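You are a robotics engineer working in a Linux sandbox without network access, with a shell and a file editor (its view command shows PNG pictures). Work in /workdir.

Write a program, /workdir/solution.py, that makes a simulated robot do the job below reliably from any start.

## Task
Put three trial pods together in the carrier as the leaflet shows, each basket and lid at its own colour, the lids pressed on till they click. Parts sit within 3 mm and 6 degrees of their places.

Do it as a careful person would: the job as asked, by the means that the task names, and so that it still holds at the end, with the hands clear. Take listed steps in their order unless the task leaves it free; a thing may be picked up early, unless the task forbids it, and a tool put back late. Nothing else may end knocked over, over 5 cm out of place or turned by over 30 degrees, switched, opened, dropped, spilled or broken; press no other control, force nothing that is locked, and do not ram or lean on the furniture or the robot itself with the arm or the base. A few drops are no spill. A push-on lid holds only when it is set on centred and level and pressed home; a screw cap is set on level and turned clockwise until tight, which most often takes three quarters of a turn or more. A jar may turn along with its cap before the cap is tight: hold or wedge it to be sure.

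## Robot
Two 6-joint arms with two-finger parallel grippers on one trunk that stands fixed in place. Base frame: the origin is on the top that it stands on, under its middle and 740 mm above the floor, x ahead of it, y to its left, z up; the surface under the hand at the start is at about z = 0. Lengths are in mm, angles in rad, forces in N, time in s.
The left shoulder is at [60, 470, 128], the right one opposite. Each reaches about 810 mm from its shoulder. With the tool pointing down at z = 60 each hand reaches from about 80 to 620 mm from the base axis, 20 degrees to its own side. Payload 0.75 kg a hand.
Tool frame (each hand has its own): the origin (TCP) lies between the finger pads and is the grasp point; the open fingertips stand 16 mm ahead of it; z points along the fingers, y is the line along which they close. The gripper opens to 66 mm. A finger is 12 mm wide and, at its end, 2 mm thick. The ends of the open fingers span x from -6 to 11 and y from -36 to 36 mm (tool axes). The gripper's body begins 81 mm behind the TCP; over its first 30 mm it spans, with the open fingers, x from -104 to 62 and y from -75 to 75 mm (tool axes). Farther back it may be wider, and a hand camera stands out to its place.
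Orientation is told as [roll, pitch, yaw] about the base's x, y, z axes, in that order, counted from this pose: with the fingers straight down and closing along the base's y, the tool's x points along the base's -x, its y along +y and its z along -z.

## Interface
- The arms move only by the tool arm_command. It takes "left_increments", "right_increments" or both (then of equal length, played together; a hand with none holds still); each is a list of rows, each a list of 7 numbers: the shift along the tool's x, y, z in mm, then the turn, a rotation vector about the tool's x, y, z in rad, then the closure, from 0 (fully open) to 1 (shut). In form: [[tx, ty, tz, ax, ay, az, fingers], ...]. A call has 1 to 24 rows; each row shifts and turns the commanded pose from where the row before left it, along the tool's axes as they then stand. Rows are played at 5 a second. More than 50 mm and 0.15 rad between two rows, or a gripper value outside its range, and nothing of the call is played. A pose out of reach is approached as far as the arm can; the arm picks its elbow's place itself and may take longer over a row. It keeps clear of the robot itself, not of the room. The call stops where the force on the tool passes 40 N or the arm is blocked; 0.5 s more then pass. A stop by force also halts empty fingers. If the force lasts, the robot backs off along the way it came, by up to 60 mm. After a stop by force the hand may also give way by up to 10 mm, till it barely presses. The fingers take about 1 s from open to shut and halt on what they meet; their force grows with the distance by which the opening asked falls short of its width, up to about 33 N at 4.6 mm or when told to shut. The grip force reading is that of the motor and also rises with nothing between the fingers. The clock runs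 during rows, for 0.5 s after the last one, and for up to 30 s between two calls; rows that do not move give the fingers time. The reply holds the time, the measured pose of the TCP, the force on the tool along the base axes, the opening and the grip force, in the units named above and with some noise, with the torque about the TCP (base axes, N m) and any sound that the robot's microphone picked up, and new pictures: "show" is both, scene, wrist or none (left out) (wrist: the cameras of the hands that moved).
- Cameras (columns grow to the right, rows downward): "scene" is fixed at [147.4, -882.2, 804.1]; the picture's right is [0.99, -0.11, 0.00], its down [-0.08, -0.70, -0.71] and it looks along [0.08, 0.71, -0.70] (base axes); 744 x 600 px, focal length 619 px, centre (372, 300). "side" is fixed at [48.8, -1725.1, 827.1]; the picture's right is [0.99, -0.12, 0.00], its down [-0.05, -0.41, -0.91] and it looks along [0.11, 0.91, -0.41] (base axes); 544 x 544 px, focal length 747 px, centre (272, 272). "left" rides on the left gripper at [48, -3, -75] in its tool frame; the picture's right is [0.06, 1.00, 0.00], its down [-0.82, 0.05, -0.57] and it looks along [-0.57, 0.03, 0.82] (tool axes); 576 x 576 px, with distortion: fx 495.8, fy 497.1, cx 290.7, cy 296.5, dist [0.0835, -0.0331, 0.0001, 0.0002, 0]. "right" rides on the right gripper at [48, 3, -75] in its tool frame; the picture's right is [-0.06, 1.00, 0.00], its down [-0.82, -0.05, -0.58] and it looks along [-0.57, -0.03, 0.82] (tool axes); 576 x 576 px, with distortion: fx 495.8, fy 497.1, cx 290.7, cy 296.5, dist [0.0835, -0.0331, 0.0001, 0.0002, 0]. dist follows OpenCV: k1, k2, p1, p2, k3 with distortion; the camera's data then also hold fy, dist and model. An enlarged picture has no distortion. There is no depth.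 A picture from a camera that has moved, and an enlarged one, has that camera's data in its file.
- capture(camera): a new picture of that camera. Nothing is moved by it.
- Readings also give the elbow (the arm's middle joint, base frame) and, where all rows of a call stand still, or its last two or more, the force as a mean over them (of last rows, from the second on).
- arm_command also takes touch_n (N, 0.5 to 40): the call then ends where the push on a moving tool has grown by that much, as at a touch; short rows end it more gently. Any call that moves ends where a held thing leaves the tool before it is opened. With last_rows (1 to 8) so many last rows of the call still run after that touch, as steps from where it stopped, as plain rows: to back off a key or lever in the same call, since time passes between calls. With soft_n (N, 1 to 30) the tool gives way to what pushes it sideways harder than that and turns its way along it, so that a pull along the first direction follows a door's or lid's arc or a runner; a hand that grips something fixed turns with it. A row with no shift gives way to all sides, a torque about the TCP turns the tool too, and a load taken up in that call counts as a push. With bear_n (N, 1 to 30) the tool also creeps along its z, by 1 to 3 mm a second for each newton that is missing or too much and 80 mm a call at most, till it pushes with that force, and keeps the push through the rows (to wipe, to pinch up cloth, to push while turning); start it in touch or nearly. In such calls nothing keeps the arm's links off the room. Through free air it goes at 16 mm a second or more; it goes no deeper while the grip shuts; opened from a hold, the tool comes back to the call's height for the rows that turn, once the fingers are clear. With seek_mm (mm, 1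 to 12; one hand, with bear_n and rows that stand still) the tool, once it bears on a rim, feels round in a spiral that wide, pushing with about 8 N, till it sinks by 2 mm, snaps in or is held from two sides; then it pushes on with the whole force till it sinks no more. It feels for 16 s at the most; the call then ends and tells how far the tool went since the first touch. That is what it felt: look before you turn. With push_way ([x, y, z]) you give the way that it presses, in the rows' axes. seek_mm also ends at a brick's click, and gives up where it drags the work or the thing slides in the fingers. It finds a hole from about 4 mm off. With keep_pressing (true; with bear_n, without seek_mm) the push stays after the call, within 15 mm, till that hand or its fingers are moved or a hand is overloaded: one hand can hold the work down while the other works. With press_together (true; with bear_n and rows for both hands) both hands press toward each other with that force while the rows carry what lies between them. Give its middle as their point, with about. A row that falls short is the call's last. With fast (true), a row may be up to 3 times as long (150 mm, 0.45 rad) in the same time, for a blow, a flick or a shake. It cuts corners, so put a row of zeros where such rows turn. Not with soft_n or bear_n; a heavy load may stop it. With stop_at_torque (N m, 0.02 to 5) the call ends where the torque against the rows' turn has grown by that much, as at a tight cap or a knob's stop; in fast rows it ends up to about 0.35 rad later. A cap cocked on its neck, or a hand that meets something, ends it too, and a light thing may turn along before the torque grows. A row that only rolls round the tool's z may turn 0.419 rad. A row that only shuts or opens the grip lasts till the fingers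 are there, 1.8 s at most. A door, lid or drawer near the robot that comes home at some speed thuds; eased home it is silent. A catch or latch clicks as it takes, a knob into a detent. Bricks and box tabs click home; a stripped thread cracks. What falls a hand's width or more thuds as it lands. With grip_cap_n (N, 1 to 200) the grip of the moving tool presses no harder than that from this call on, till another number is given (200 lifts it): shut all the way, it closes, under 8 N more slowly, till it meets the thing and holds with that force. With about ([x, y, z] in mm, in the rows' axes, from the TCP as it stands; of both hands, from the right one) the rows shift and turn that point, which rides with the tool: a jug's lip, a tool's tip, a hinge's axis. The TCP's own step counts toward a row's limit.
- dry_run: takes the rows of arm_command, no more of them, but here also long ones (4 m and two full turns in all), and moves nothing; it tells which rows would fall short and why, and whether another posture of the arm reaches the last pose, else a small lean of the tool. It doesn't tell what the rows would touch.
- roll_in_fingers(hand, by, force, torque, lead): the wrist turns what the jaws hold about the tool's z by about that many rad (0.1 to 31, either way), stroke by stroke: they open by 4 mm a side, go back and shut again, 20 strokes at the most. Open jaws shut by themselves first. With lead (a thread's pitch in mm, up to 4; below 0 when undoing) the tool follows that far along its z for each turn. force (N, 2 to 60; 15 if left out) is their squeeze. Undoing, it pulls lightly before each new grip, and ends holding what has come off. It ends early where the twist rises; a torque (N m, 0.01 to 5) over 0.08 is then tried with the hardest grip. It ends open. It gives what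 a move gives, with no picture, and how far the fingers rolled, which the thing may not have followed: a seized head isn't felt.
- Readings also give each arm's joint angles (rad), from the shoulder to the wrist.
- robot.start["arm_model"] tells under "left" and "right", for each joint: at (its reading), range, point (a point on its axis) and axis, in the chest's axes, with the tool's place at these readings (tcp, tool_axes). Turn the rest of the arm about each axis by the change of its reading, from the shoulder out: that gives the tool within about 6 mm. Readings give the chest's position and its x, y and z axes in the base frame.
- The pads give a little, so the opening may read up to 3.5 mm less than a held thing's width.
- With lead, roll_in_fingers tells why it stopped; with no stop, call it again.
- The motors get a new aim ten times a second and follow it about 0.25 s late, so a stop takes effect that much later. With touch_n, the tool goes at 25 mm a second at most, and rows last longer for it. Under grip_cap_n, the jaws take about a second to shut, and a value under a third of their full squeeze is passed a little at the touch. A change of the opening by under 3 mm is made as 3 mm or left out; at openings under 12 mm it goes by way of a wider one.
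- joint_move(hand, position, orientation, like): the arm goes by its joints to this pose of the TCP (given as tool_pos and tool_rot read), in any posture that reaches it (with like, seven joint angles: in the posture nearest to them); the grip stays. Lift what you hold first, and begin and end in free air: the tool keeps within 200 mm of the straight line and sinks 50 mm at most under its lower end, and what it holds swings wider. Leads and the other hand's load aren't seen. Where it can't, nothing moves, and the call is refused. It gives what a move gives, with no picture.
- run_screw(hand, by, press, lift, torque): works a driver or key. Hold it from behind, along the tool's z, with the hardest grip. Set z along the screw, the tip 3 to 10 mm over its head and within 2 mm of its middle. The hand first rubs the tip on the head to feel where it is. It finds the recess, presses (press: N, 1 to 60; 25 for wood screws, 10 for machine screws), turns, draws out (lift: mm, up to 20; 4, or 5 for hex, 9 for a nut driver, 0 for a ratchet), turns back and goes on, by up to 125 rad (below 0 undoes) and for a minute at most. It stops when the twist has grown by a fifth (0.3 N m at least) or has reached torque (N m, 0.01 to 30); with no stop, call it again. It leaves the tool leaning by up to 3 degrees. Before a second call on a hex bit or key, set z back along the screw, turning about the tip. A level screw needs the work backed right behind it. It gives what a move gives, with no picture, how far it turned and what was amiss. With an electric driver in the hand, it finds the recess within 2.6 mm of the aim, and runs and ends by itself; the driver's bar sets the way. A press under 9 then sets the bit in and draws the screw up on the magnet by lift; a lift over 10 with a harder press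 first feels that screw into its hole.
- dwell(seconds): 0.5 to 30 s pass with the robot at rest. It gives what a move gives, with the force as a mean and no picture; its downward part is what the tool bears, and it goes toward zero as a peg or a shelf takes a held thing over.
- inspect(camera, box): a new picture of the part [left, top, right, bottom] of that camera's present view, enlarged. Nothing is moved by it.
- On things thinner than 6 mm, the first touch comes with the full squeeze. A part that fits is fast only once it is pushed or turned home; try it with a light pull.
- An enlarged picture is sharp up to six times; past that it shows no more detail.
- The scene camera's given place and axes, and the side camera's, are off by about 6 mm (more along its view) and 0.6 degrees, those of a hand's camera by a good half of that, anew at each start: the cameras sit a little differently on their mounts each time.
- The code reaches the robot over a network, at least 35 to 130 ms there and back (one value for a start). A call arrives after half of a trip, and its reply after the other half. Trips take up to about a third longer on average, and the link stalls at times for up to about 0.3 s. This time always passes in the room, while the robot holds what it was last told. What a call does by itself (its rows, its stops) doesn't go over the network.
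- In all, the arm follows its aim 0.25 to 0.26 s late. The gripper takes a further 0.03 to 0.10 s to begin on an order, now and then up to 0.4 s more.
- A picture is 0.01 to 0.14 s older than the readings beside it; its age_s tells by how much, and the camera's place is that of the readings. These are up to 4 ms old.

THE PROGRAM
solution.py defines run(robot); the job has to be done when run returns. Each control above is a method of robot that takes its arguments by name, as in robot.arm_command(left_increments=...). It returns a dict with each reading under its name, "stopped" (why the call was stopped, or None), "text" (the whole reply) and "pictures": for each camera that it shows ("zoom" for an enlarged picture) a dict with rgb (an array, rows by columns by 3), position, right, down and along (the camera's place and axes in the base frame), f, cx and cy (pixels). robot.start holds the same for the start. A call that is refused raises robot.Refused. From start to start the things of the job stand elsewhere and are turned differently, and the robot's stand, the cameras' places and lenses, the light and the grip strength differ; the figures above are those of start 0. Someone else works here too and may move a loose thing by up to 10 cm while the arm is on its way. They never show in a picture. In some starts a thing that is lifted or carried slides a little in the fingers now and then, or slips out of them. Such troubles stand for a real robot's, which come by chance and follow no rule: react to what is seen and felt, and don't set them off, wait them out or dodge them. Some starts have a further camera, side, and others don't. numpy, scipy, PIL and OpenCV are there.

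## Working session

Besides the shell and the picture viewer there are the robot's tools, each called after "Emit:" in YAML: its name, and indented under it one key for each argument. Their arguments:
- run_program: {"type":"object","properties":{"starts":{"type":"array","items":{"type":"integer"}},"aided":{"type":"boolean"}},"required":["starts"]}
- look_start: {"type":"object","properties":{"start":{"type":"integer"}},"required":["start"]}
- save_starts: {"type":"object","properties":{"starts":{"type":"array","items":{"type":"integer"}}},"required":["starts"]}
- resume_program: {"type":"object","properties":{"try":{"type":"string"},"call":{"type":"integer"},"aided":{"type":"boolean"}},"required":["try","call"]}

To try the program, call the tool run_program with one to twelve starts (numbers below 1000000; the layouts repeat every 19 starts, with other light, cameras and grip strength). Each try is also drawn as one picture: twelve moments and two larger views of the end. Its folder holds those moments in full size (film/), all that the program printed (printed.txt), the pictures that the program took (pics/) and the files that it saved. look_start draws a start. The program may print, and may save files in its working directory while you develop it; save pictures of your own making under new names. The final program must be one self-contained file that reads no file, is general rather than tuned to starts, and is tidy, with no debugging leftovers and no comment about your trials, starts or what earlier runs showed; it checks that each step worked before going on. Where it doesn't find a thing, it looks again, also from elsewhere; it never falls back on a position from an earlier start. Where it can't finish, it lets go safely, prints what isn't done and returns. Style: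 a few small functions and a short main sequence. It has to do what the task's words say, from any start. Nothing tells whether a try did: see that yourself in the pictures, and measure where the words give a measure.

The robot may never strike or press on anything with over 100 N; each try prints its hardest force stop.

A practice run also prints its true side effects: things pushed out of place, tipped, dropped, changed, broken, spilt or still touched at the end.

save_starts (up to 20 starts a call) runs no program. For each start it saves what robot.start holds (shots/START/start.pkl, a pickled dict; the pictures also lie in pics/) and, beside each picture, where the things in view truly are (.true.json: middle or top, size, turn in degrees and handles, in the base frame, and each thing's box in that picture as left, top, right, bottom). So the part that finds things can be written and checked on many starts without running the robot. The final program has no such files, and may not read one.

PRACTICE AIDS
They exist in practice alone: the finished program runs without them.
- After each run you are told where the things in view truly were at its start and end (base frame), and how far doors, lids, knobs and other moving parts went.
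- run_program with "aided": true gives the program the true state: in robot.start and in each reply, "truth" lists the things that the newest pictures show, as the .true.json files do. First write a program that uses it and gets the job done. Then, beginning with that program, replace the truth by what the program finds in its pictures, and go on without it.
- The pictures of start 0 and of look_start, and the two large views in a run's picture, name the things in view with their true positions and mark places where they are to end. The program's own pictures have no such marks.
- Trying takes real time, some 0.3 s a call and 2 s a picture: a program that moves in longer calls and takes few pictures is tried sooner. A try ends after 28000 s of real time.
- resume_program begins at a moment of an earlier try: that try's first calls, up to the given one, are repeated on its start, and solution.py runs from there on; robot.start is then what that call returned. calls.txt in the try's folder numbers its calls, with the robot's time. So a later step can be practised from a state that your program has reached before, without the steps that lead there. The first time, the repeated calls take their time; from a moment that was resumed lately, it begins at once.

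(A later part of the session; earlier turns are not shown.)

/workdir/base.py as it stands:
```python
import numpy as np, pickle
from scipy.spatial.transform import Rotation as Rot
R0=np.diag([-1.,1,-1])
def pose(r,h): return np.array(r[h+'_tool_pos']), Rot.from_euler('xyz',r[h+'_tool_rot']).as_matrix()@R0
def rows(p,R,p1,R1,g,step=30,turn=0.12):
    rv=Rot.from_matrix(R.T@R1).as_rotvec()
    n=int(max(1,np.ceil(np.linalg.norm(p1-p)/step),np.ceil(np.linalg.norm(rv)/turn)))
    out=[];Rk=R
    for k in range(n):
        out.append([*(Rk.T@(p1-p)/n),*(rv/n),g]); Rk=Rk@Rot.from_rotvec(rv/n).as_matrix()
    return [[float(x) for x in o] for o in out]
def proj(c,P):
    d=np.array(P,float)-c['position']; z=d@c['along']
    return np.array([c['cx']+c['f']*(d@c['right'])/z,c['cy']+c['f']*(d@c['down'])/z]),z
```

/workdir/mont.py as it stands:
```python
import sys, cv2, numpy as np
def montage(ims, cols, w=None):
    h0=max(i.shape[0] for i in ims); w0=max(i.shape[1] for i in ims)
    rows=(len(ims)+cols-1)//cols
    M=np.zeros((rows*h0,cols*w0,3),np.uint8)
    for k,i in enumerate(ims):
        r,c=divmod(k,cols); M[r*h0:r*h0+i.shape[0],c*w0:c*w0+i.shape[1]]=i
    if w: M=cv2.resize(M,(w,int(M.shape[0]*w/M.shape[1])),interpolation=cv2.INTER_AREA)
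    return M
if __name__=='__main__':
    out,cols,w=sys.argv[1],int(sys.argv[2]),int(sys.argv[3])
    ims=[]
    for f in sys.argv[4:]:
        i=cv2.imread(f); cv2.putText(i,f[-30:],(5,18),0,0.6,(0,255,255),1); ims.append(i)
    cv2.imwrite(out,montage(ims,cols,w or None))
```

View /workdir/tmp/a.png

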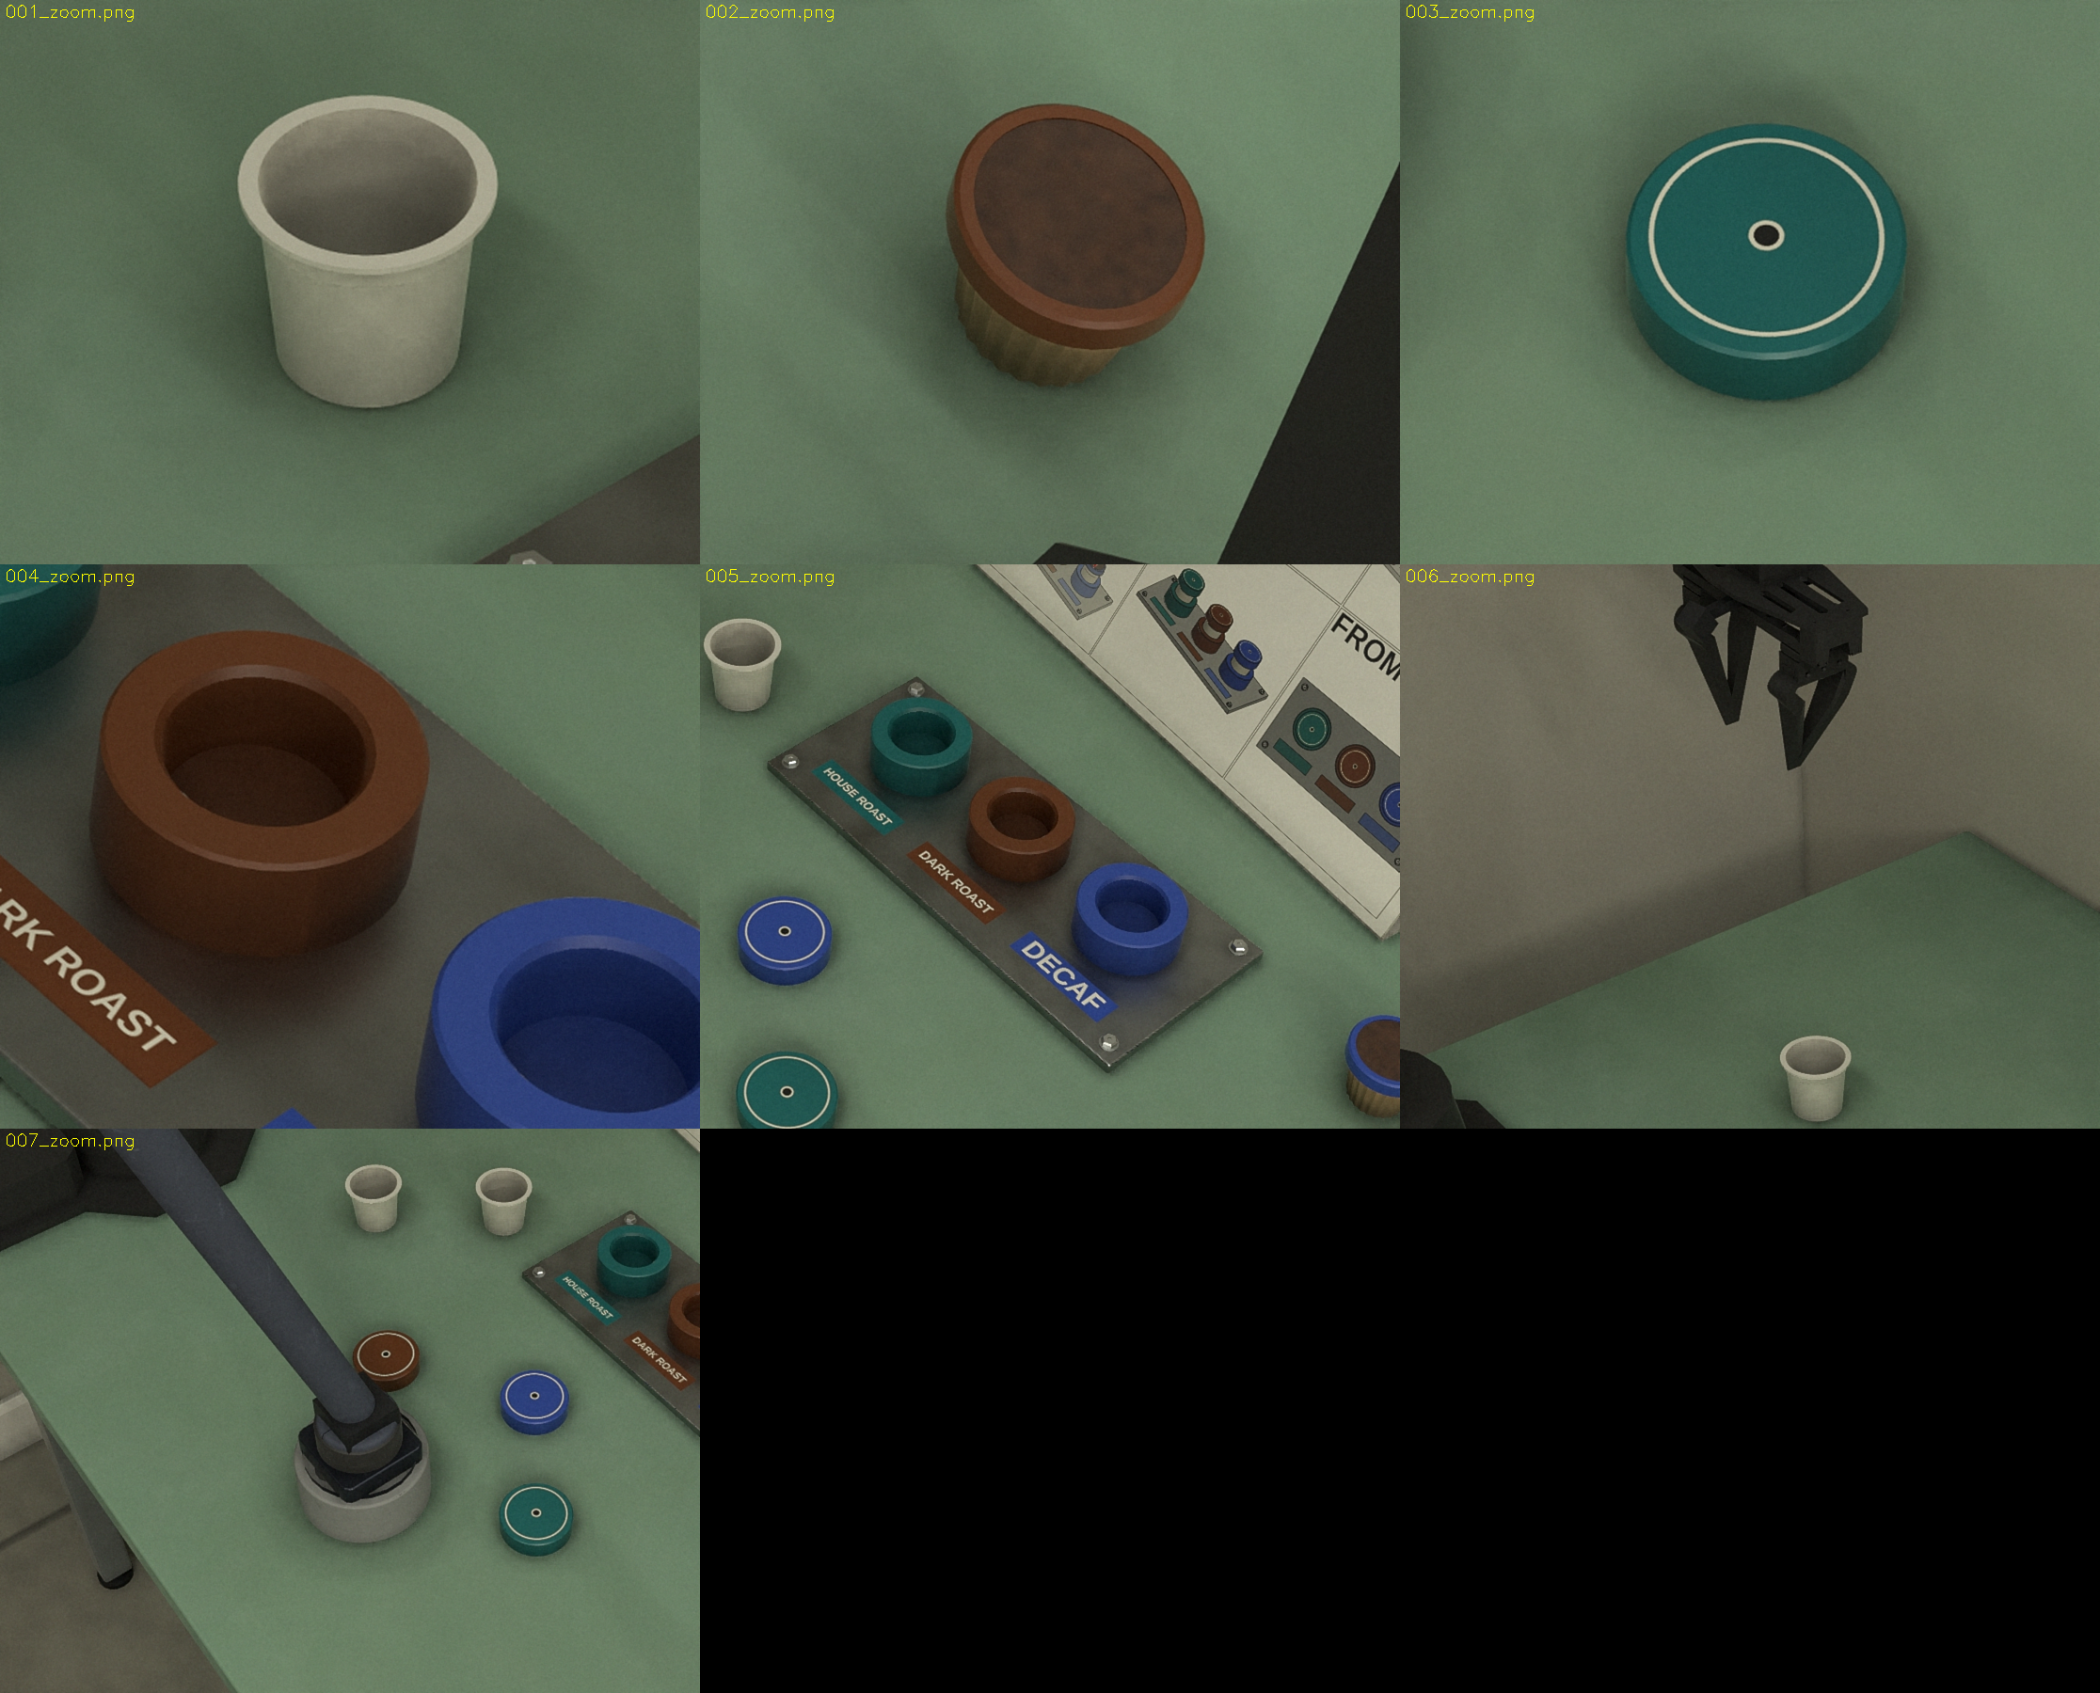

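View /workdir/tmp/b.png

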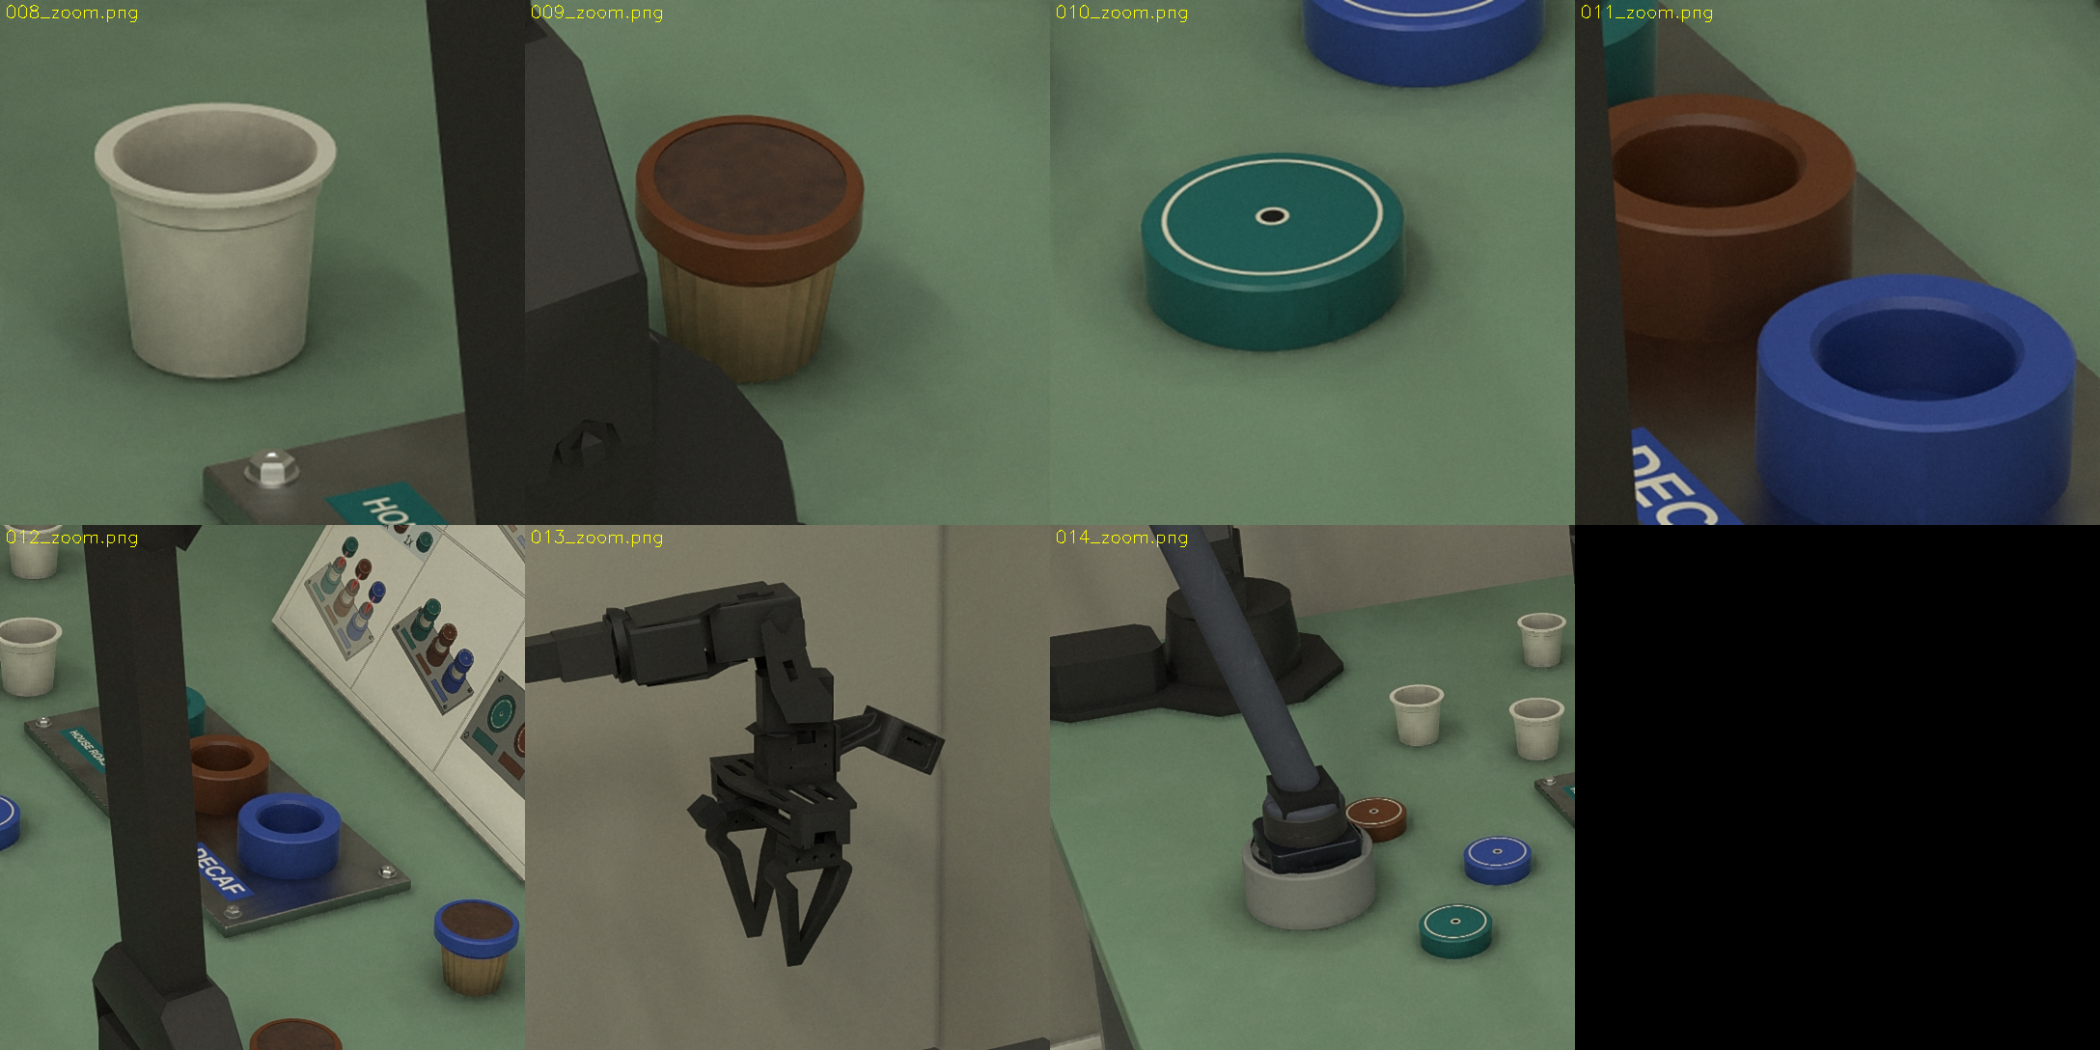

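```bash
cd /workdir; cat base.py > solution.py; cat >> solution.py <<'E'
def run(robot):
    r=robot.start; log=[]
    truth=r['truth']
    cmd={h:pose(r,h) for h in ('left','right')}
    def go(h,p,e=(0,0,0),g=0,show=True,tag=''):
        p=np.array(p,float);R=Rot.from_euler('xyz',e).as_matrix()@R0
        rs=rows(*cmd[h],p,R,g)+[[0,0,0,0,0,0,g]]*2
        while rs:
            r=robot.arm_command(**{h+'_increments':rs[:24]},show='wrist' if show and len(rs)<=24 else 'none'); rs=rs[24:]
        cmd[h]=(p,R)
        print(tag,h,p,e,r[h+'_tool_pos'],r[h+'_tool_rot'],r['stopped'])
        if show: log.append(dict(hand=h,cmd=(p,R),r=r,tag=tag))
    lf=[t for t in truth if 'leaflet' in t['name']]
    lx,ly=(lf[0]['centre'][:2] if lf else (560,-90))
    cx,cy=lx-240,ly
    go('left',(300,400,250),show=False);go('right',(300,-400,250),show=False)
    for x,y in [(250,-450),(330,-300),(150,-220),(130,-50),(cx-40,cy)]: go('right',(x,y,260),tag='survey')
    for d in [(0,0,160),(0,0,110),(0,0,80),(10,0,80),(0,0,80),(0,10,80),(0,0,80),(0,-10,80),(0,0,80),(-10,0,80),(0,0,80),(0,0,110),(0,-85,110),(0,-85,80),(-50,-85,110),(-50,0,110)]:
        go('right',(cx+d[0],cy+d[1],d[2]),tag='car')
    for e in [(0,0,0.5),(0,0,-0.5),(0.15,0,0),(-0.15,0,0),(0,0.15,0),(0,-0.15,0)]:
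        go('right',(cx-20,cy,130),e,tag='rot')
    for t in truth:
        c=t['centre']
        if ('basket' in t['name'] or 'lid' in t['name']) and 200<np.hypot(c[0]-60,c[1]+470)<560 and np.hypot(*c[:2])>130:
            go('right',(c[0],c[1],140),tag=t['name']);go('right',(c[0],c[1],c[2]*2+45),tag=t['name']); go('right',(c[0],c[1],140),show=False)
    go('right',(300,-400,250),g=1,tag='shut');go('right',(300,-400,250),g=0.3,tag='shut')
    for x,y in [(250,350),(330,200),(150,150),(cx-40,cy+100)]: go('left',(x,y,260),tag='survey')
    for t in truth:
        c=t['centre']
        if ('cup' in t['name']) and 200<np.hypot(c[0]-60,c[1]-470)<560:
            go('left',(c[0],c[1],140),tag=t['name']);go('left',(c[0],c[1],c[2]*2+45),tag=t['name']); go('left',(c[0],c[1],140),show=False)
    for d in [(-40,90,150),(-40,90,100)]: go('left',(cx+d[0],cy+d[1],d[2]),tag='car')
    pickle.dump(dict(start=robot.start,log=log),open('log.pkl','wb'))
E
```

```text
(no output)
```

Emit:
run_program:
  starts: [1,7,13]
  aided: true

```text
start 1: the program ran to its end; ended at 103 s after 58 calls; force stops 0; side effects: none; picture: runs/004_start1/film.png
truly, at the start (base frame, mm): empty pod cup middle [239.0, 222.0, 22.0], turned 174.0 degrees; teal filter basket middle [411.0, -319.0, 21.0], turned 152.0 degrees; empty pod cup middle [376.0, 228.0, 22.0], turned 161.0 degrees; brown filter basket middle [304.0, -319.0, 21.0], turned 20.0 degrees; empty pod cup middle [410.0, 105.0, 22.0], turned -154.0 degrees; blue filter basket middle [158.0, -338.0, 21.0], turned -88.0 degrees; teal pod lid middle [117.0, -221.0, 8.0], turned 126.0 degrees; brown pod lid middle [131.0, 97.0, 8.0], turned 35.0 degrees; blue pod lid middle [112.0, -67.0, 8.0], turned 55.0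 degrees; pod leaflet middle [568.0, -55.0, 133.0], turned -89.0 degrees
truly, at the end (base frame, mm): empty pod cup middle [239.0, 222.0, 22.0], turned 174.0 degrees; teal filter basket middle [411.0, -319.0, 21.0], turned 152.0 degrees; empty pod cup middle [376.0, 228.0, 22.0], turned 161.0 degrees; brown filter basket middle [304.0, -319.0, 21.0], turned 20.0 degrees; empty pod cup middle [410.0, 105.0, 22.0], turned -154.0 degrees; blue filter basket middle [158.0, -338.0, 21.0], turned -88.0 degrees; teal pod lid middle [117.0, -221.0, 8.0], turned 126.0 degrees; brown pod lid middle [131.0, 97.0, 8.0], turned 35.0 degrees; blue pod lid middle [112.0, -67.0, 8.0], turned 55.0 degrees; pod leaflet middle [568.0, -55.0, 133.0], turned -89.0 degrees
, -0.003] None
 right [ 411. -319.  140.] (0, 0, 0) [407.1, -320.2, 130.3] [0.002, 0.021, -0.002] None
brown filter basket right [ 304. -319.  140.] (0, 0, 0) [304.3, -321.6, 138.6] [0.007, 0.007, 0.0] None
brown filter basket right [ 304. -319.   87.] (0, 0, 0) [303.6, -320.2, 90.7] [0.014, -0.007, -0.002] None
 right [ 304. -319.  140.] (0, 0, 0) [300.1, -322.1, 134.6] [0.002, 0.014, 0.0] None
teal pod lid right [ 117. -221.  140.] (0, 0, 0) [115.6, -225.5, 139.1] [0.0, -0.005, -0.002] None
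teal pod lid right [ 117. -221.   61.] (0, 0, 0) [115.2, -220.6, 64.3] [0.014, -0.008, -0.003] None
 right [ 117. -221.  140.] (0, 0, 0) [113.7, -225.7, 134.9] [-0.009, -0.003, -0.002] None
blue pod lid right [112. -67. 140.] (0, 0, 0) [112.0, -70.3, 141.9] [0.002, -0.007, -0.002] None
blue pod lid right [112. -67.  61.] (0, 0, 0) [112.9, -67.3, 65.1] [0.011, -0.009, -0.002] None
 right [112. -67. 140.] (0, 0, 0) [112.1, -70.3, 131.0] [-0.021, -0.005, -0.002] None
shut right [ 300. -400.  250.] (0, 0, 0) [295.3, -403.0, 248.3] [0.009, 0.004, -0.005] None
shut right [ 300. -400.  250.] (0, 0, 0) [295.3, -402.5, 248.6] [0.012, 0.004, -0.005] None
survey left [250. 350. 260.] (0, 0, 0) [252.1, 347.8, 260.1] [-0.012, 0.003, 0.0] None
survey left [330. 200. 260.] (0, 0, 0) [330.3, 200.7, 259.0] [-0.005, 0.005, 0.0] None
survey left [150. 150. 260.] (0, 0, 0) [150.0, 148.2, 256.5] [0.009, -0.002, -0.002] None
survey left [288.  45. 260.] (0, 0, 0) [287.2, 44.9, 261.1] [0.002, -0.003, 0.002] None
empty pod cup left [239. 222. 140.] (0, 0, 0) [239.0, 220.6, 139.7] [0.005, 0.002, -0.002] None
empty pod cup left [239. 222.  89.] (0, 0, 0) [240.0, 220.8, 94.7] [-0.01, -0.009, -0.004] None
 left [239. 222. 140.] (0, 0, 0) [237.9, 224.3, 135.2] [0.012, 0.007, -0.004] None
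empty pod cup left [376. 228. 140.] (0, 0, 0) [373.1, 228.8, 139.6] [-0.003, 0.002, -0.002] None
empty pod cup left [376. 228.  89.] (0, 0, 0) [376.8, 225.6, 94.1] [-0.011, -0.005, -0.001] None
 left [376. 228. 140.] (0, 0, 0) [374.3, 227.7, 131.0] [0.009, 0.019, -0.002] None
empty pod cup left [410. 105. 140.] (0, 0, 0) [409.4, 105.6, 140.1] [-0.003, 0.005, -0.002] None
empty pod cup left [410. 105.  89.] (0, 0, 0) [410.9, 103.9, 94.0] [-0.009, -0.002, 0.0] None
 left [410. 105. 140.] (0, 0, 0) [409.5, 105.1, 128.4] [0.014, 0.021, 0.002] None
car left [288.  35. 150.] (0, 0, 0) [288.2, 36.0, 140.7] [0.017, 0.009, -0.005] None
car left [288.  35. 100.] (0, 0, 0) [288.3, 35.3, 104.5] [-0.007, -0.004, -0.003] None

start 7: the program ran to its end; ended at 109 s after 58 calls; force stops 0; side effects: none; picture: runs/004_start7/film.png
truly, at the start (base frame, mm): empty pod cup middle [421.0, 208.0, 22.0], turned -39.0 degrees; teal filter basket middle [401.0, -333.0, 21.0], turned 33.0 degrees; empty pod cup middle [234.0, 98.0, 22.0], turned -82.0 degrees; brown filter basket middle [255.0, -443.0, 21.0], turned 18.0 degrees; empty pod cup middle [420.0, 5.0, 22.0], turned -74.0 degrees; blue filter basket middle [315.0, -327.0, 21.0], turned -36.0 degrees; teal pod lid middle [172.0, -165.0, 8.0], turned 73.0 degrees; brown pod lid middle [149.0, 49.0, 8.0], turned -96.0 degrees; blue pod lid middle [154.0, -77.0, 8.0], turned -84.0 degrees; pod leaflet middle [574.0, -125.0, 133.0], turned -90.0 degrees
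truly, at the end (base frame, mm): empty pod cup middle [421.0, 208.0, 22.0], turned -39.0 degrees; teal filter basket middle [401.0, -333.0, 21.0], turned 33.0 degrees; empty pod cup middle [234.0, 98.0, 22.0], turned -82.0 degrees; brown filter basket middle [255.0, -443.0, 21.0], turned 18.0 degrees; empty pod cup middle [420.0, 5.0, 22.0], turned -74.0 degrees; blue filter basket middle [315.0, -327.0, 21.0], turned -36.0 degrees; teal pod lid middle [172.0, -165.0, 8.0], turned 73.0 degrees; brown pod lid middle [149.0, 49.0, 8.0], turned -96.0 degrees; blue pod lid middle [154.0, -77.0, 8.0], turned -84.0 degrees; pod leaflet middle [574.0, -125.0, 133.0], turned -90.0 degrees
 [0.008, -0.008, -0.002] None
 right [ 401. -333.  140.] (0, 0, 0) [400.1, -332.3, 131.5] [0.0, 0.016, 0.0] None
blue filter basket right [ 315. -327.  140.] (0, 0, 0) [312.4, -326.8, 139.6] [0.004, 0.003, -0.003] None
blue filter basket right [ 315. -327.   87.] (0, 0, 0) [314.7, -325.0, 90.9] [0.012, -0.011, -0.004] None
 right [ 315. -327.  140.] (0, 0, 0) [311.3, -326.6, 135.4] [0.0, 0.01, -0.004] None
teal pod lid right [ 172. -165.  140.] (0, 0, 0) [170.3, -169.3, 142.3] [0.0, -0.009, -0.004] None
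teal pod lid right [ 172. -165.   61.] (0, 0, 0) [172.3, -164.1, 66.7] [0.009, -0.012, -0.002] None
 right [ 172. -165.  140.] (0, 0, 0) [171.3, -166.9, 133.9] [-0.017, -0.003, -0.005] None
brown pod lid right [149.  49. 140.] (0, 0, 0) [148.4, 48.3, 138.2] [-0.004, -0.011, -0.002] None
brown pod lid right [149.  49.  61.] (0, 0, 0) [149.1, 51.2, 63.8] [0.003, -0.012, 0.0] None
 right [149.  49. 140.] (0, 0, 0) [148.3, 47.7, 123.9] [-0.031, -0.007, -0.002] None
blue pod lid right [154. -77. 140.] (0, 0, 0) [152.5, -77.6, 133.7] [-0.015, -0.008, -0.002] None
blue pod lid right [154. -77.  61.] (0, 0, 0) [154.2, -76.4, 64.3] [0.007, -0.012, -0.003] None
 right [154. -77. 140.] (0, 0, 0) [153.6, -78.5, 132.3] [-0.023, -0.007, -0.005] None
shut right [ 300. -400.  250.] (0, 0, 0) [297.2, -402.4, 247.7] [0.011, 0.005, -0.003] None
shut right [ 300. -400.  250.] (0, 0, 0) [297.5, -402.2, 248.8] [0.011, 0.004, -0.003] None
survey left [250. 350. 260.] (0, 0, 0) [250.6, 347.0, 262.0] [-0.012, -0.006, 0.0] None
survey left [330. 200. 260.] (0, 0, 0) [326.6, 199.7, 260.2] [-0.007, -0.003, -0.002] None
survey left [150. 150. 260.] (0, 0, 0) [149.9, 149.8, 258.2] [0.009, -0.007, -0.002] None
survey left [294. -25. 260.] (0, 0, 0) [262.6, 7.3, 263.0] [0.0, -0.007, -0.002] None
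empty pod cup left [421. 208. 140.] (0, 0, 0) [395.0, 239.5, 134.7] [0.004, 0.009, 0.002] None
empty pod cup left [421. 208.  89.] (0, 0, 0) [396.7, 238.1, 93.1] [-0.008, -0.01, 0.0] None
 left [421. 208. 140.] (0, 0, 0) [392.2, 241.2, 129.3] [0.009, 0.016, 0.0] None
empty pod cup left [234.  98. 140.] (0, 0, 0) [207.5, 131.2, 135.7] [0.009, -0.002, -0.002] None
empty pod cup left [234.  98.  89.] (0, 0, 0) [208.2, 129.4, 92.5] [-0.01, -0.011, -0.001] None
 left [234.  98. 140.] (0, 0, 0) [205.0, 133.2, 131.0] [0.017, 0.0, 0.0] None
car left [294. -35. 150.] (0, 0, 0) [264.5, -2.4, 149.5] [0.0, -0.007, 0.002] None
car left [294. -35. 100.] (0, 0, 0) [265.6, -5.4, 106.0] [-0.007, -0.011, 0.0] None

start 13: the program ran to its end; ended at 113 s after 64 calls; force stops 0; side effects: none; picture: runs/004_start13/film.png
truly, at the start (base frame, mm): empty pod cup middle [195.0, 169.0, 22.0], turned -120.0 degrees; teal filter basket middle [380.0, -327.0, 21.0], turned -123.0 degrees; empty pod cup middle [347.0, 362.0, 22.0], turned -125.0 degrees; brown filter basket middle [366.0, -464.0, 21.0], turned 82.0 degrees; empty pod cup middle [335.0, 176.0, 22.0], turned -76.0 degrees; blue filter basket middle [198.0, -309.0, 21.0], turned -104.0 degrees; teal pod lid middle [144.0, -206.0, 8.0], turned 87.0 degrees; brown pod lid middle [166.0, 67.0, 8.0], turned -161.0 degrees; blue pod lid middle [132.0, -81.0, 8.0], turned 88.0 degrees; pod leaflet middle [512.0, 2.0, 133.0], turned -91.0 degrees
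truly, at the end (base frame, mm): empty pod cup middle [195.0, 169.0, 22.0], turned -120.0 degrees; teal filter basket middle [380.0, -327.0, 21.0], turned -123.0 degrees; empty pod cup middle [347.0, 362.0, 22.0], turned -125.0 degrees; brown filter basket middle [366.0, -464.0, 21.0], turned 82.0 degrees; empty pod cup middle [335.0, 176.0, 22.0], turned -76.0 degrees; blue filter basket middle [198.0, -309.0, 21.0], turned -104.0 degrees; teal pod lid middle [144.0, -206.0, 8.0], turned 87.0 degrees; brown pod lid middle [166.0, 67.0, 8.0], turned -161.0 degrees; blue pod lid middle [132.0, -81.0, 8.0], turned 88.0 degrees; pod leaflet middle [512.0, 2.0, 133.0], turned -91.0 degrees
t [ 198. -309.   87.] (0, 0, 0) [198.1, -307.0, 90.2] [0.013, -0.01, 0.0] None
 right [ 198. -309.  140.] (0, 0, 0) [196.5, -308.3, 137.0] [0.0, 0.002, 0.002] None
teal pod lid right [ 144. -206.  140.] (0, 0, 0) [142.9, -206.8, 138.9] [-0.002, -0.007, 0.002] None
teal pod lid right [ 144. -206.   61.] (0, 0, 0) [145.4, -204.0, 63.9] [0.01, -0.01, 0.002] None
 right [ 144. -206.  140.] (0, 0, 0) [144.7, -206.5, 135.1] [-0.011, -0.003, 0.002] None
brown pod lid right [166.  67. 140.] (0, 0, 0) [168.2, 67.6, 144.1] [-0.002, -0.009, 0.002] None
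brown pod lid right [166.  67.  61.] (0, 0, 0) [168.3, 67.6, 66.1] [0.002, -0.009, 0.0] None
 right [166.  67. 140.] (0, 0, 0) [166.9, 66.9, 137.7] [-0.01, -0.007, 0.0] None
blue pod lid right [132. -81. 140.] (0, 0, 0) [134.4, -79.0, 135.6] [-0.016, -0.005, 0.0] None
blue pod lid right [132. -81.  61.] (0, 0, 0) [133.3, -80.0, 65.8] [0.007, -0.01, 0.0] None
 right [132. -81. 140.] (0, 0, 0) [131.8, -82.6, 133.6] [-0.02, -0.005, 0.002] None
shut right [ 300. -400.  250.] (0, 0, 0) [297.2, -399.3, 250.1] [0.012, 0.0, 0.0] None
shut right [ 300. -400.  250.] (0, 0, 0) [297.5, -399.4, 250.2] [0.012, 0.0, 0.0] None
survey left [250. 350. 260.] (0, 0, 0) [250.8, 347.6, 262.5] [-0.007, -0.002, -0.002] None
survey left [330. 200. 260.] (0, 0, 0) [328.6, 201.7, 260.5] [-0.002, 0.0, -0.002] None
survey left [150. 150. 260.] (0, 0, 0) [150.1, 147.4, 257.4] [0.01, -0.004, -0.002] None
survey left [232. 102. 260.] (0, 0, 0) [231.2, 103.3, 258.9] [0.003, -0.007, 0.0] None
empty pod cup left [195. 169. 140.] (0, 0, 0) [195.1, 169.2, 137.5] [0.012, -0.002, 0.0] None
empty pod cup left [195. 169.  89.] (0, 0, 0) [195.1, 167.2, 91.3] [-0.004, -0.009, 0.0] None
 left [195. 169. 140.] (0, 0, 0) [193.9, 170.3, 134.3] [0.019, 0.002, 0.0] None
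empty pod cup left [347. 362. 140.] (0, 0, 0) [343.1, 363.4, 138.6] [-0.002, 0.007, 0.0] None
empty pod cup left [347. 362.  89.] (0, 0, 0) [348.6, 361.4, 92.0] [-0.007, -0.005, 0.001] None
 left [347. 362. 140.] (0, 0, 0) [345.4, 362.6, 132.3] [0.002, 0.019, 0.0] None
empty pod cup left [335. 176. 140.] (0, 0, 0) [334.7, 177.4, 138.5] [0.0, 0.004, -0.002] None
empty pod cup left [335. 176.  89.] (0, 0, 0) [337.5, 174.0, 91.4] [-0.007, -0.004, 0.0] None
 left [335. 176. 140.] (0, 0, 0) [334.8, 177.2, 129.1] [0.016, 0.018, 0.0] None
car left [232.  92. 150.] (0, 0, 0) [231.2, 93.5, 148.7] [0.004, -0.002, -0.002] None
car left [232.  92. 100.] (0, 0, 0) [232.4, 90.4, 104.1] [-0.004, -0.005, 0.001] None
```

```bash
cd /workdir; ls runs/004_start1; python3 - <<'E'
import pickle,cv2,numpy as np
from mont import montage
L=pickle.load(open('runs/004_start1/log.pkl','rb'))['log']
print([(i,l['tag']) for i,l in enumerate(L)])
sel=[4,5,7,28,32,35,36,42]
cv2.imwrite('tmp/a.png',montage([L[i]['r']['pictures'][L[i]['hand']]['rgb'][:,:,::-1] for i in sel],4,2000))
print(L[35]['r']['text'])
E
```

```text
calls.txt
film
film.png
log.pkl
pics
printed.txt
solution.py
[(0, 'survey'), (1, 'survey'), (2, 'survey'), (3, 'survey'), (4, 'survey'), (5, 'car'), (6, 'car'), (7, 'car'), (8, 'car'), (9, 'car'), (10, 'car'), (11, 'car'), (12, 'car'), (13, 'car'), (14, 'car'), (15, 'car'), (16, 'car'), (17, 'car'), (18, 'car'), (19, 'car'), (20, 'car'), (21, 'rot'), (22, 'rot'), (23, 'rot'), (24, 'rot'), (25, 'rot'), (26, 'rot'), (27, 'teal filter basket'), (28, 'teal filter basket'), (29, 'brown filter basket'), (30, 'brown filter basket'), (31, 'teal pod lid'), (32, 'teal pod lid'), (33, 'blue pod lid'), (34, 'blue pod lid'), (35, 'shut'), (36, 'shut'), (37, 'survey'), (38, 'survey'), (39, 'survey'),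 (40, 'survey'), (41, 'empty pod cup'), (42, 'empty pod cup'), (43, 'empty pod cup'), (44, 'empty pod cup'), (45, 'empty pod cup'), (46, 'empty pod cup'), (47, 'car'), (48, 'car')]
clock: 74.3
left_tool_pos: [300.5, 400.0, 249.6]
left_tool_rot: [-0.012, 0.005, 0.002]
left_ft_force: [0.9, 0.7, -0.4]
left_mean force: [0.21, 0.07, -0.3]
left_torque: [-0.03, 0.02, -0.03]
left_gripper_width: 66.0
left_gripper_force: 0.1
left_joint angles: [0.272, -0.356, 0.0, 1.862, 0.012, 1.639, 0.276]
left_elbow: [13.0, 483.0, 430.1]
right_tool_pos: [295.3, -403.0, 248.3]
right_tool_rot: [0.009, 0.004, -0.005]
right_ft_force: [-3.0, -0.9, -1.5]
right_mean force: [-2.46, -0.71, -2.89]
right_torque: [-0.02, -0.11, -0.03]
right_gripper_width: 0.0
right_gripper_force: 23.3
right_joint angles: [0.271, -0.375, 0.0, 1.883, 0.01, 1.635, 0.276]
right_elbow: [7.0, -485.0, 428.9]
right joints allow a turn about the tool's z of: [2.793, -3.316]
chest position: [-0.2, -0.0, 127.9]
chest axes: [[1.0, 0.0, 0.0], [0.0, 1.0, 0.0], [0.0, 0.0, 1.0]]
```

View /workdir/tmp/a.png

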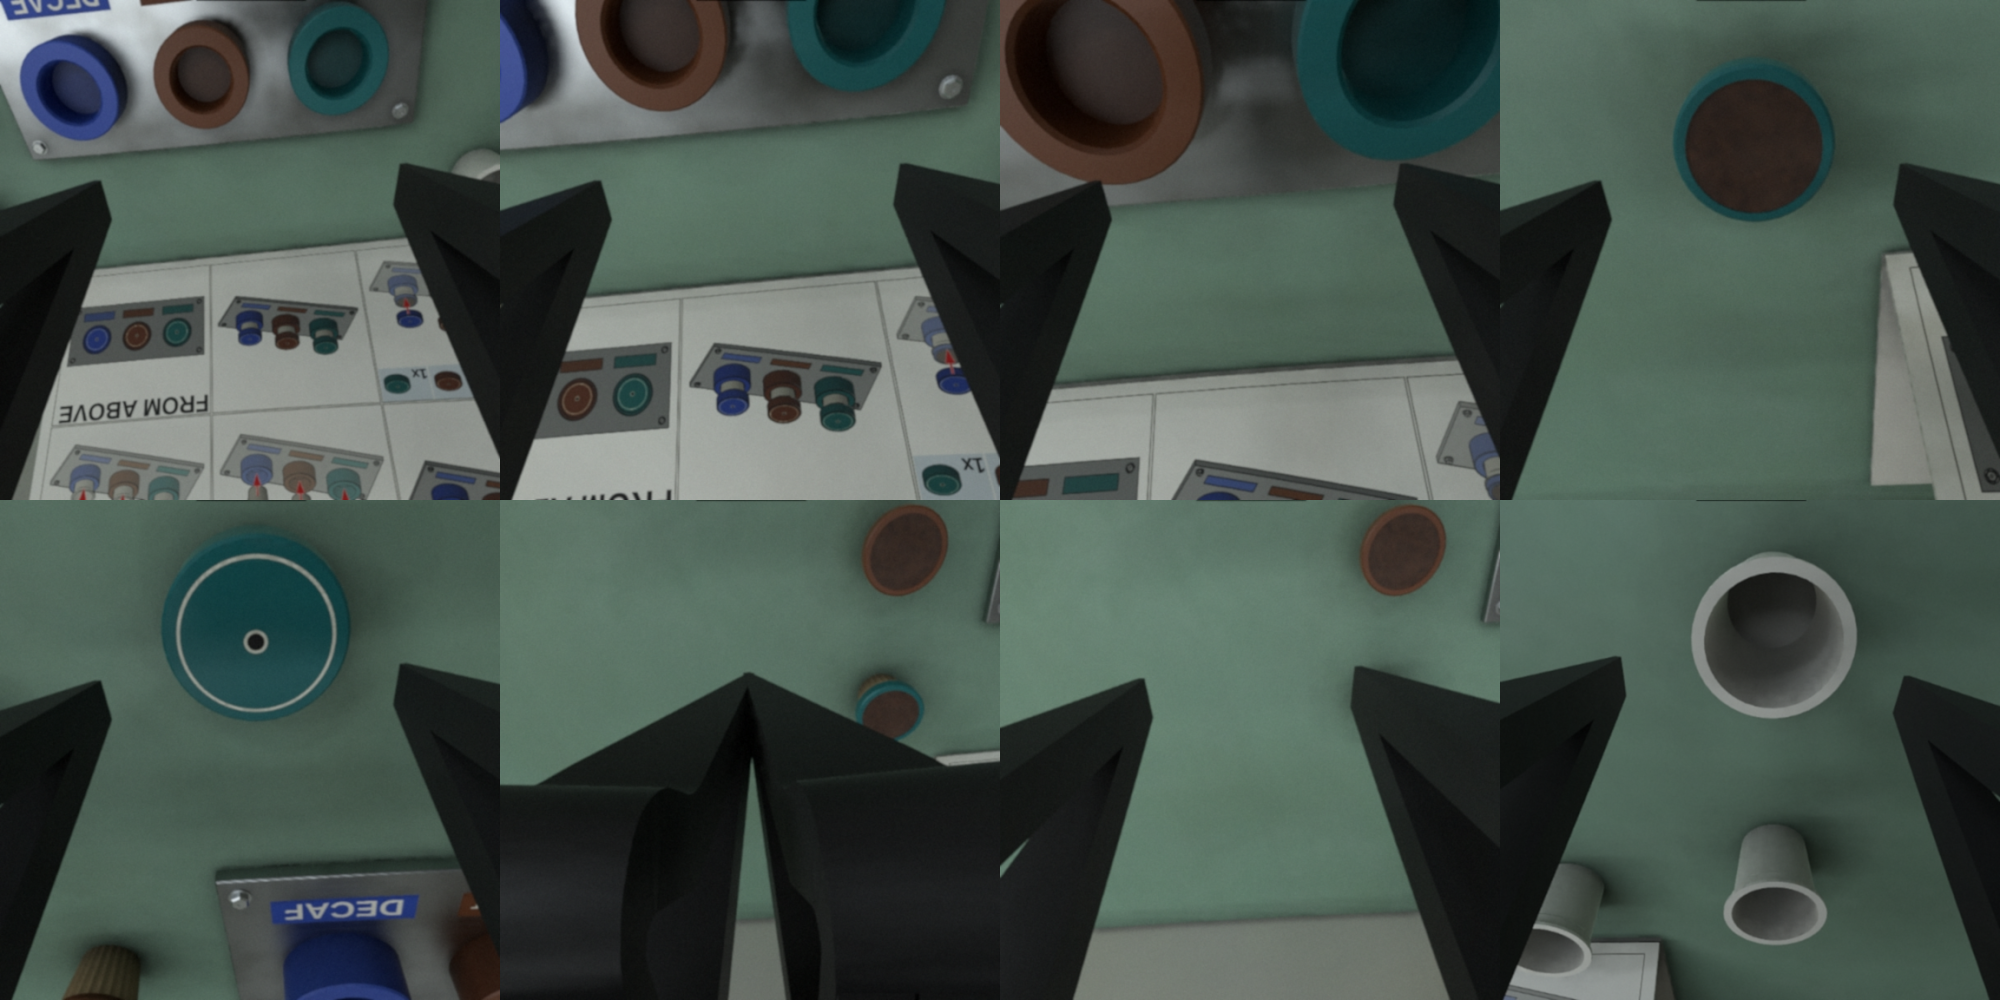

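```bash
cd /workdir; python3 - <<'E'
import pickle,cv2,numpy as np
H=np.zeros((300,300))
ims=[]
for s in range(19):
    st=pickle.load(open(f'shots/{s}/start.pkl','rb'))
    o=[]
    for c in ('left','right','scene'):
        im=cv2.GaussianBlur(st['pictures'][c]['rgb'].astype(np.float32),(0,0),1)
        L=np.log(im+4); a=L[...,0]-L[...,1]; b=L[...,2]-L[...,1]
        g=(a<-0.12)&(a>-0.55)&(b<-0.08)&(im[...,1]>45)
        ta,tb=np.median(a[g]),np.median(b[g])
        o.append((c,np.median(im[g],axis=0).round().tolist(),round(float(ta),2),round(float(tb),2),round(float(g.mean()),2)))
        if c!='scene':
            m=im.max(2)>45
            H+=np.histogram2d((a-ta)[m],(b-tb)[m],300,[[-1.5,1.5],[-1.5,1.5]])[0]
    print(s,o)
V=np.log1p(H);V=cv2.applyColorMap((V/V.max()*255).astype(np.uint8),cv2.COLORMAP_JET)
V=cv2.resize(V,(900,900),interpolation=cv2.INTER_NEAREST)
for k in range(-3,4):
    cv2.line(V,(450+k*150,0),(450+k*150,900),(255,255,255));cv2.line(V,(0,450+k*150),(900,450+k*150),(255,255,255))
cv2.imwrite('tmp/a.png',V)
E
```

```text
0 [('left', [58.0, 67.0, 52.0], -0.13, -0.24, 0.47), ('right', [108.0, 124.0, 100.0], -0.13, -0.21, 0.22), ('scene', [99.0, 124.0, 106.0], -0.22, -0.15, 0.3)]
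1 [('left', [71.0, 91.0, 80.0], -0.23, -0.12, 0.42), ('right', [80.0, 102.0, 89.0], -0.23, -0.13, 0.21), ('scene', [97.0, 117.0, 100.0], -0.18, -0.15, 0.45)]
2 [('left', [85.0, 98.0, 79.0], -0.14, -0.21, 0.67), ('right', [92.0, 110.0, 92.0], -0.16, -0.16, 0.32), ('scene', [88.0, 104.0, 87.0], -0.16, -0.18, 0.38)]
3 [('left', [76.0, 93.0, 75.0], -0.19, -0.2, 0.63), ('right', [79.0, 96.0, 78.0], -0.18, -0.2, 0.25), ('scene', [82.0, 96.0, 78.0], -0.15, -0.2, 0.35)]
4 [('left', [77.0, 95.0, 77.0], -0.2, -0.2, 0.51), ('right', [85.0, 98.0, 80.0], -0.14, -0.19, 0.26), ('scene', [81.0, 99.0, 80.0], -0.19, -0.21, 0.26)]
5 [('left', [88.0, 101.0, 78.0], -0.13, -0.25, 0.38), ('right', [40.0, 60.0, 50.0], -0.33, -0.18, 0.0), ('scene', [89.0, 103.0, 81.0], -0.14, -0.23, 0.39)]
6 [('left', [86.0, 112.0, 100.0], -0.25, -0.11, 0.58), ('right', [79.0, 96.0, 81.0], -0.19, -0.17, 0.22), ('scene', [83.0, 100.0, 84.0], -0.18, -0.17, 0.38)]
7 [('left', [71.0, 85.0, 65.0], -0.16, -0.24, 0.54), ('right', [82.0, 97.0, 75.0], -0.16, -0.24, 0.24), ('scene', [86.0, 103.0, 80.0], -0.17, -0.24, 0.29)]
8 [('left', [86.0, 109.0, 86.0], -0.22, -0.22, 0.52), ('right', [94.0, 112.0, 86.0], -0.17, -0.25, 0.61), ('scene', [101.0, 122.0, 96.0], -0.18, -0.23, 0.37)]
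9 [('left', [80.0, 95.0, 77.0], -0.17, -0.2, 0.64), ('right', [90.0, 107.0, 86.0], -0.16, -0.2, 0.34), ('scene', [83.0, 100.0, 83.0], -0.19, -0.18, 0.35)]
10 [('left', [65.0, 80.0, 64.0], -0.19, -0.21, 0.57), ('right', [94.0, 118.0, 100.0], -0.22, -0.16, 0.23), ('scene', [85.0, 107.0, 90.0], -0.22, -0.17, 0.46)]
11 [('left', [87.0, 110.0, 93.0], -0.22, -0.16, 0.52), ('right', [79.0, 98.0, 82.0], -0.2, -0.17, 0.31), ('scene', [87.0, 110.0, 94.0], -0.22, -0.16, 0.4)]
12 [('left', [78.0, 93.0, 78.0], -0.17, -0.17, 0.6), ('right', [94.0, 107.0, 87.0], -0.13, -0.2, 0.08), ('scene', [79.0, 94.0, 78.0], -0.16, -0.18, 0.28)]
13 [('left', [83.0, 100.0, 78.0], -0.18, -0.24, 0.45), ('right', [64.0, 77.0, 63.0], -0.14, -0.2, 0.02), ('scene', [85.0, 99.0, 77.0], -0.15, -0.24, 0.26)]
14 [('left', [76.0, 90.0, 73.0], -0.16, -0.2, 0.45), ('right', [86.0, 103.0, 86.0], -0.18, -0.17, 0.35), ('scene', [81.0, 99.0, 82.0], -0.19, -0.18, 0.32)]
15 [('left', [82.0, 102.0, 80.0], -0.2, -0.23, 0.63), ('right', [83.0, 99.0, 81.0], -0.17, -0.19, 0.18), ('scene', [101.0, 120.0, 94.0], -0.16, -0.23, 0.35)]
16 [('left', [88.0, 105.0, 85.0], -0.17, -0.2, 0.53), ('right', [77.0, 100.0, 88.0], -0.26, -0.13, 0.39), ('scene', [99.0, 116.0, 93.0], -0.15, -0.21, 0.32)]
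17 [('left', [96.0, 113.0, 85.0], -0.16, -0.27, 0.54), ('right', [117.0, 139.0, 106.0], -0.16, -0.25, 0.21), ('scene', [109.0, 125.0, 95.0], -0.13, -0.27, 0.33)]
18 [('left', [64.0, 79.0, 66.0], -0.21, -0.16, 0.31), ('right', [98.0, 114.0, 95.0], -0.15, -0.18, 0.33), ('scene', [75.0, 90.0, 74.0], -0.17, -0.19, 0.5)]
```

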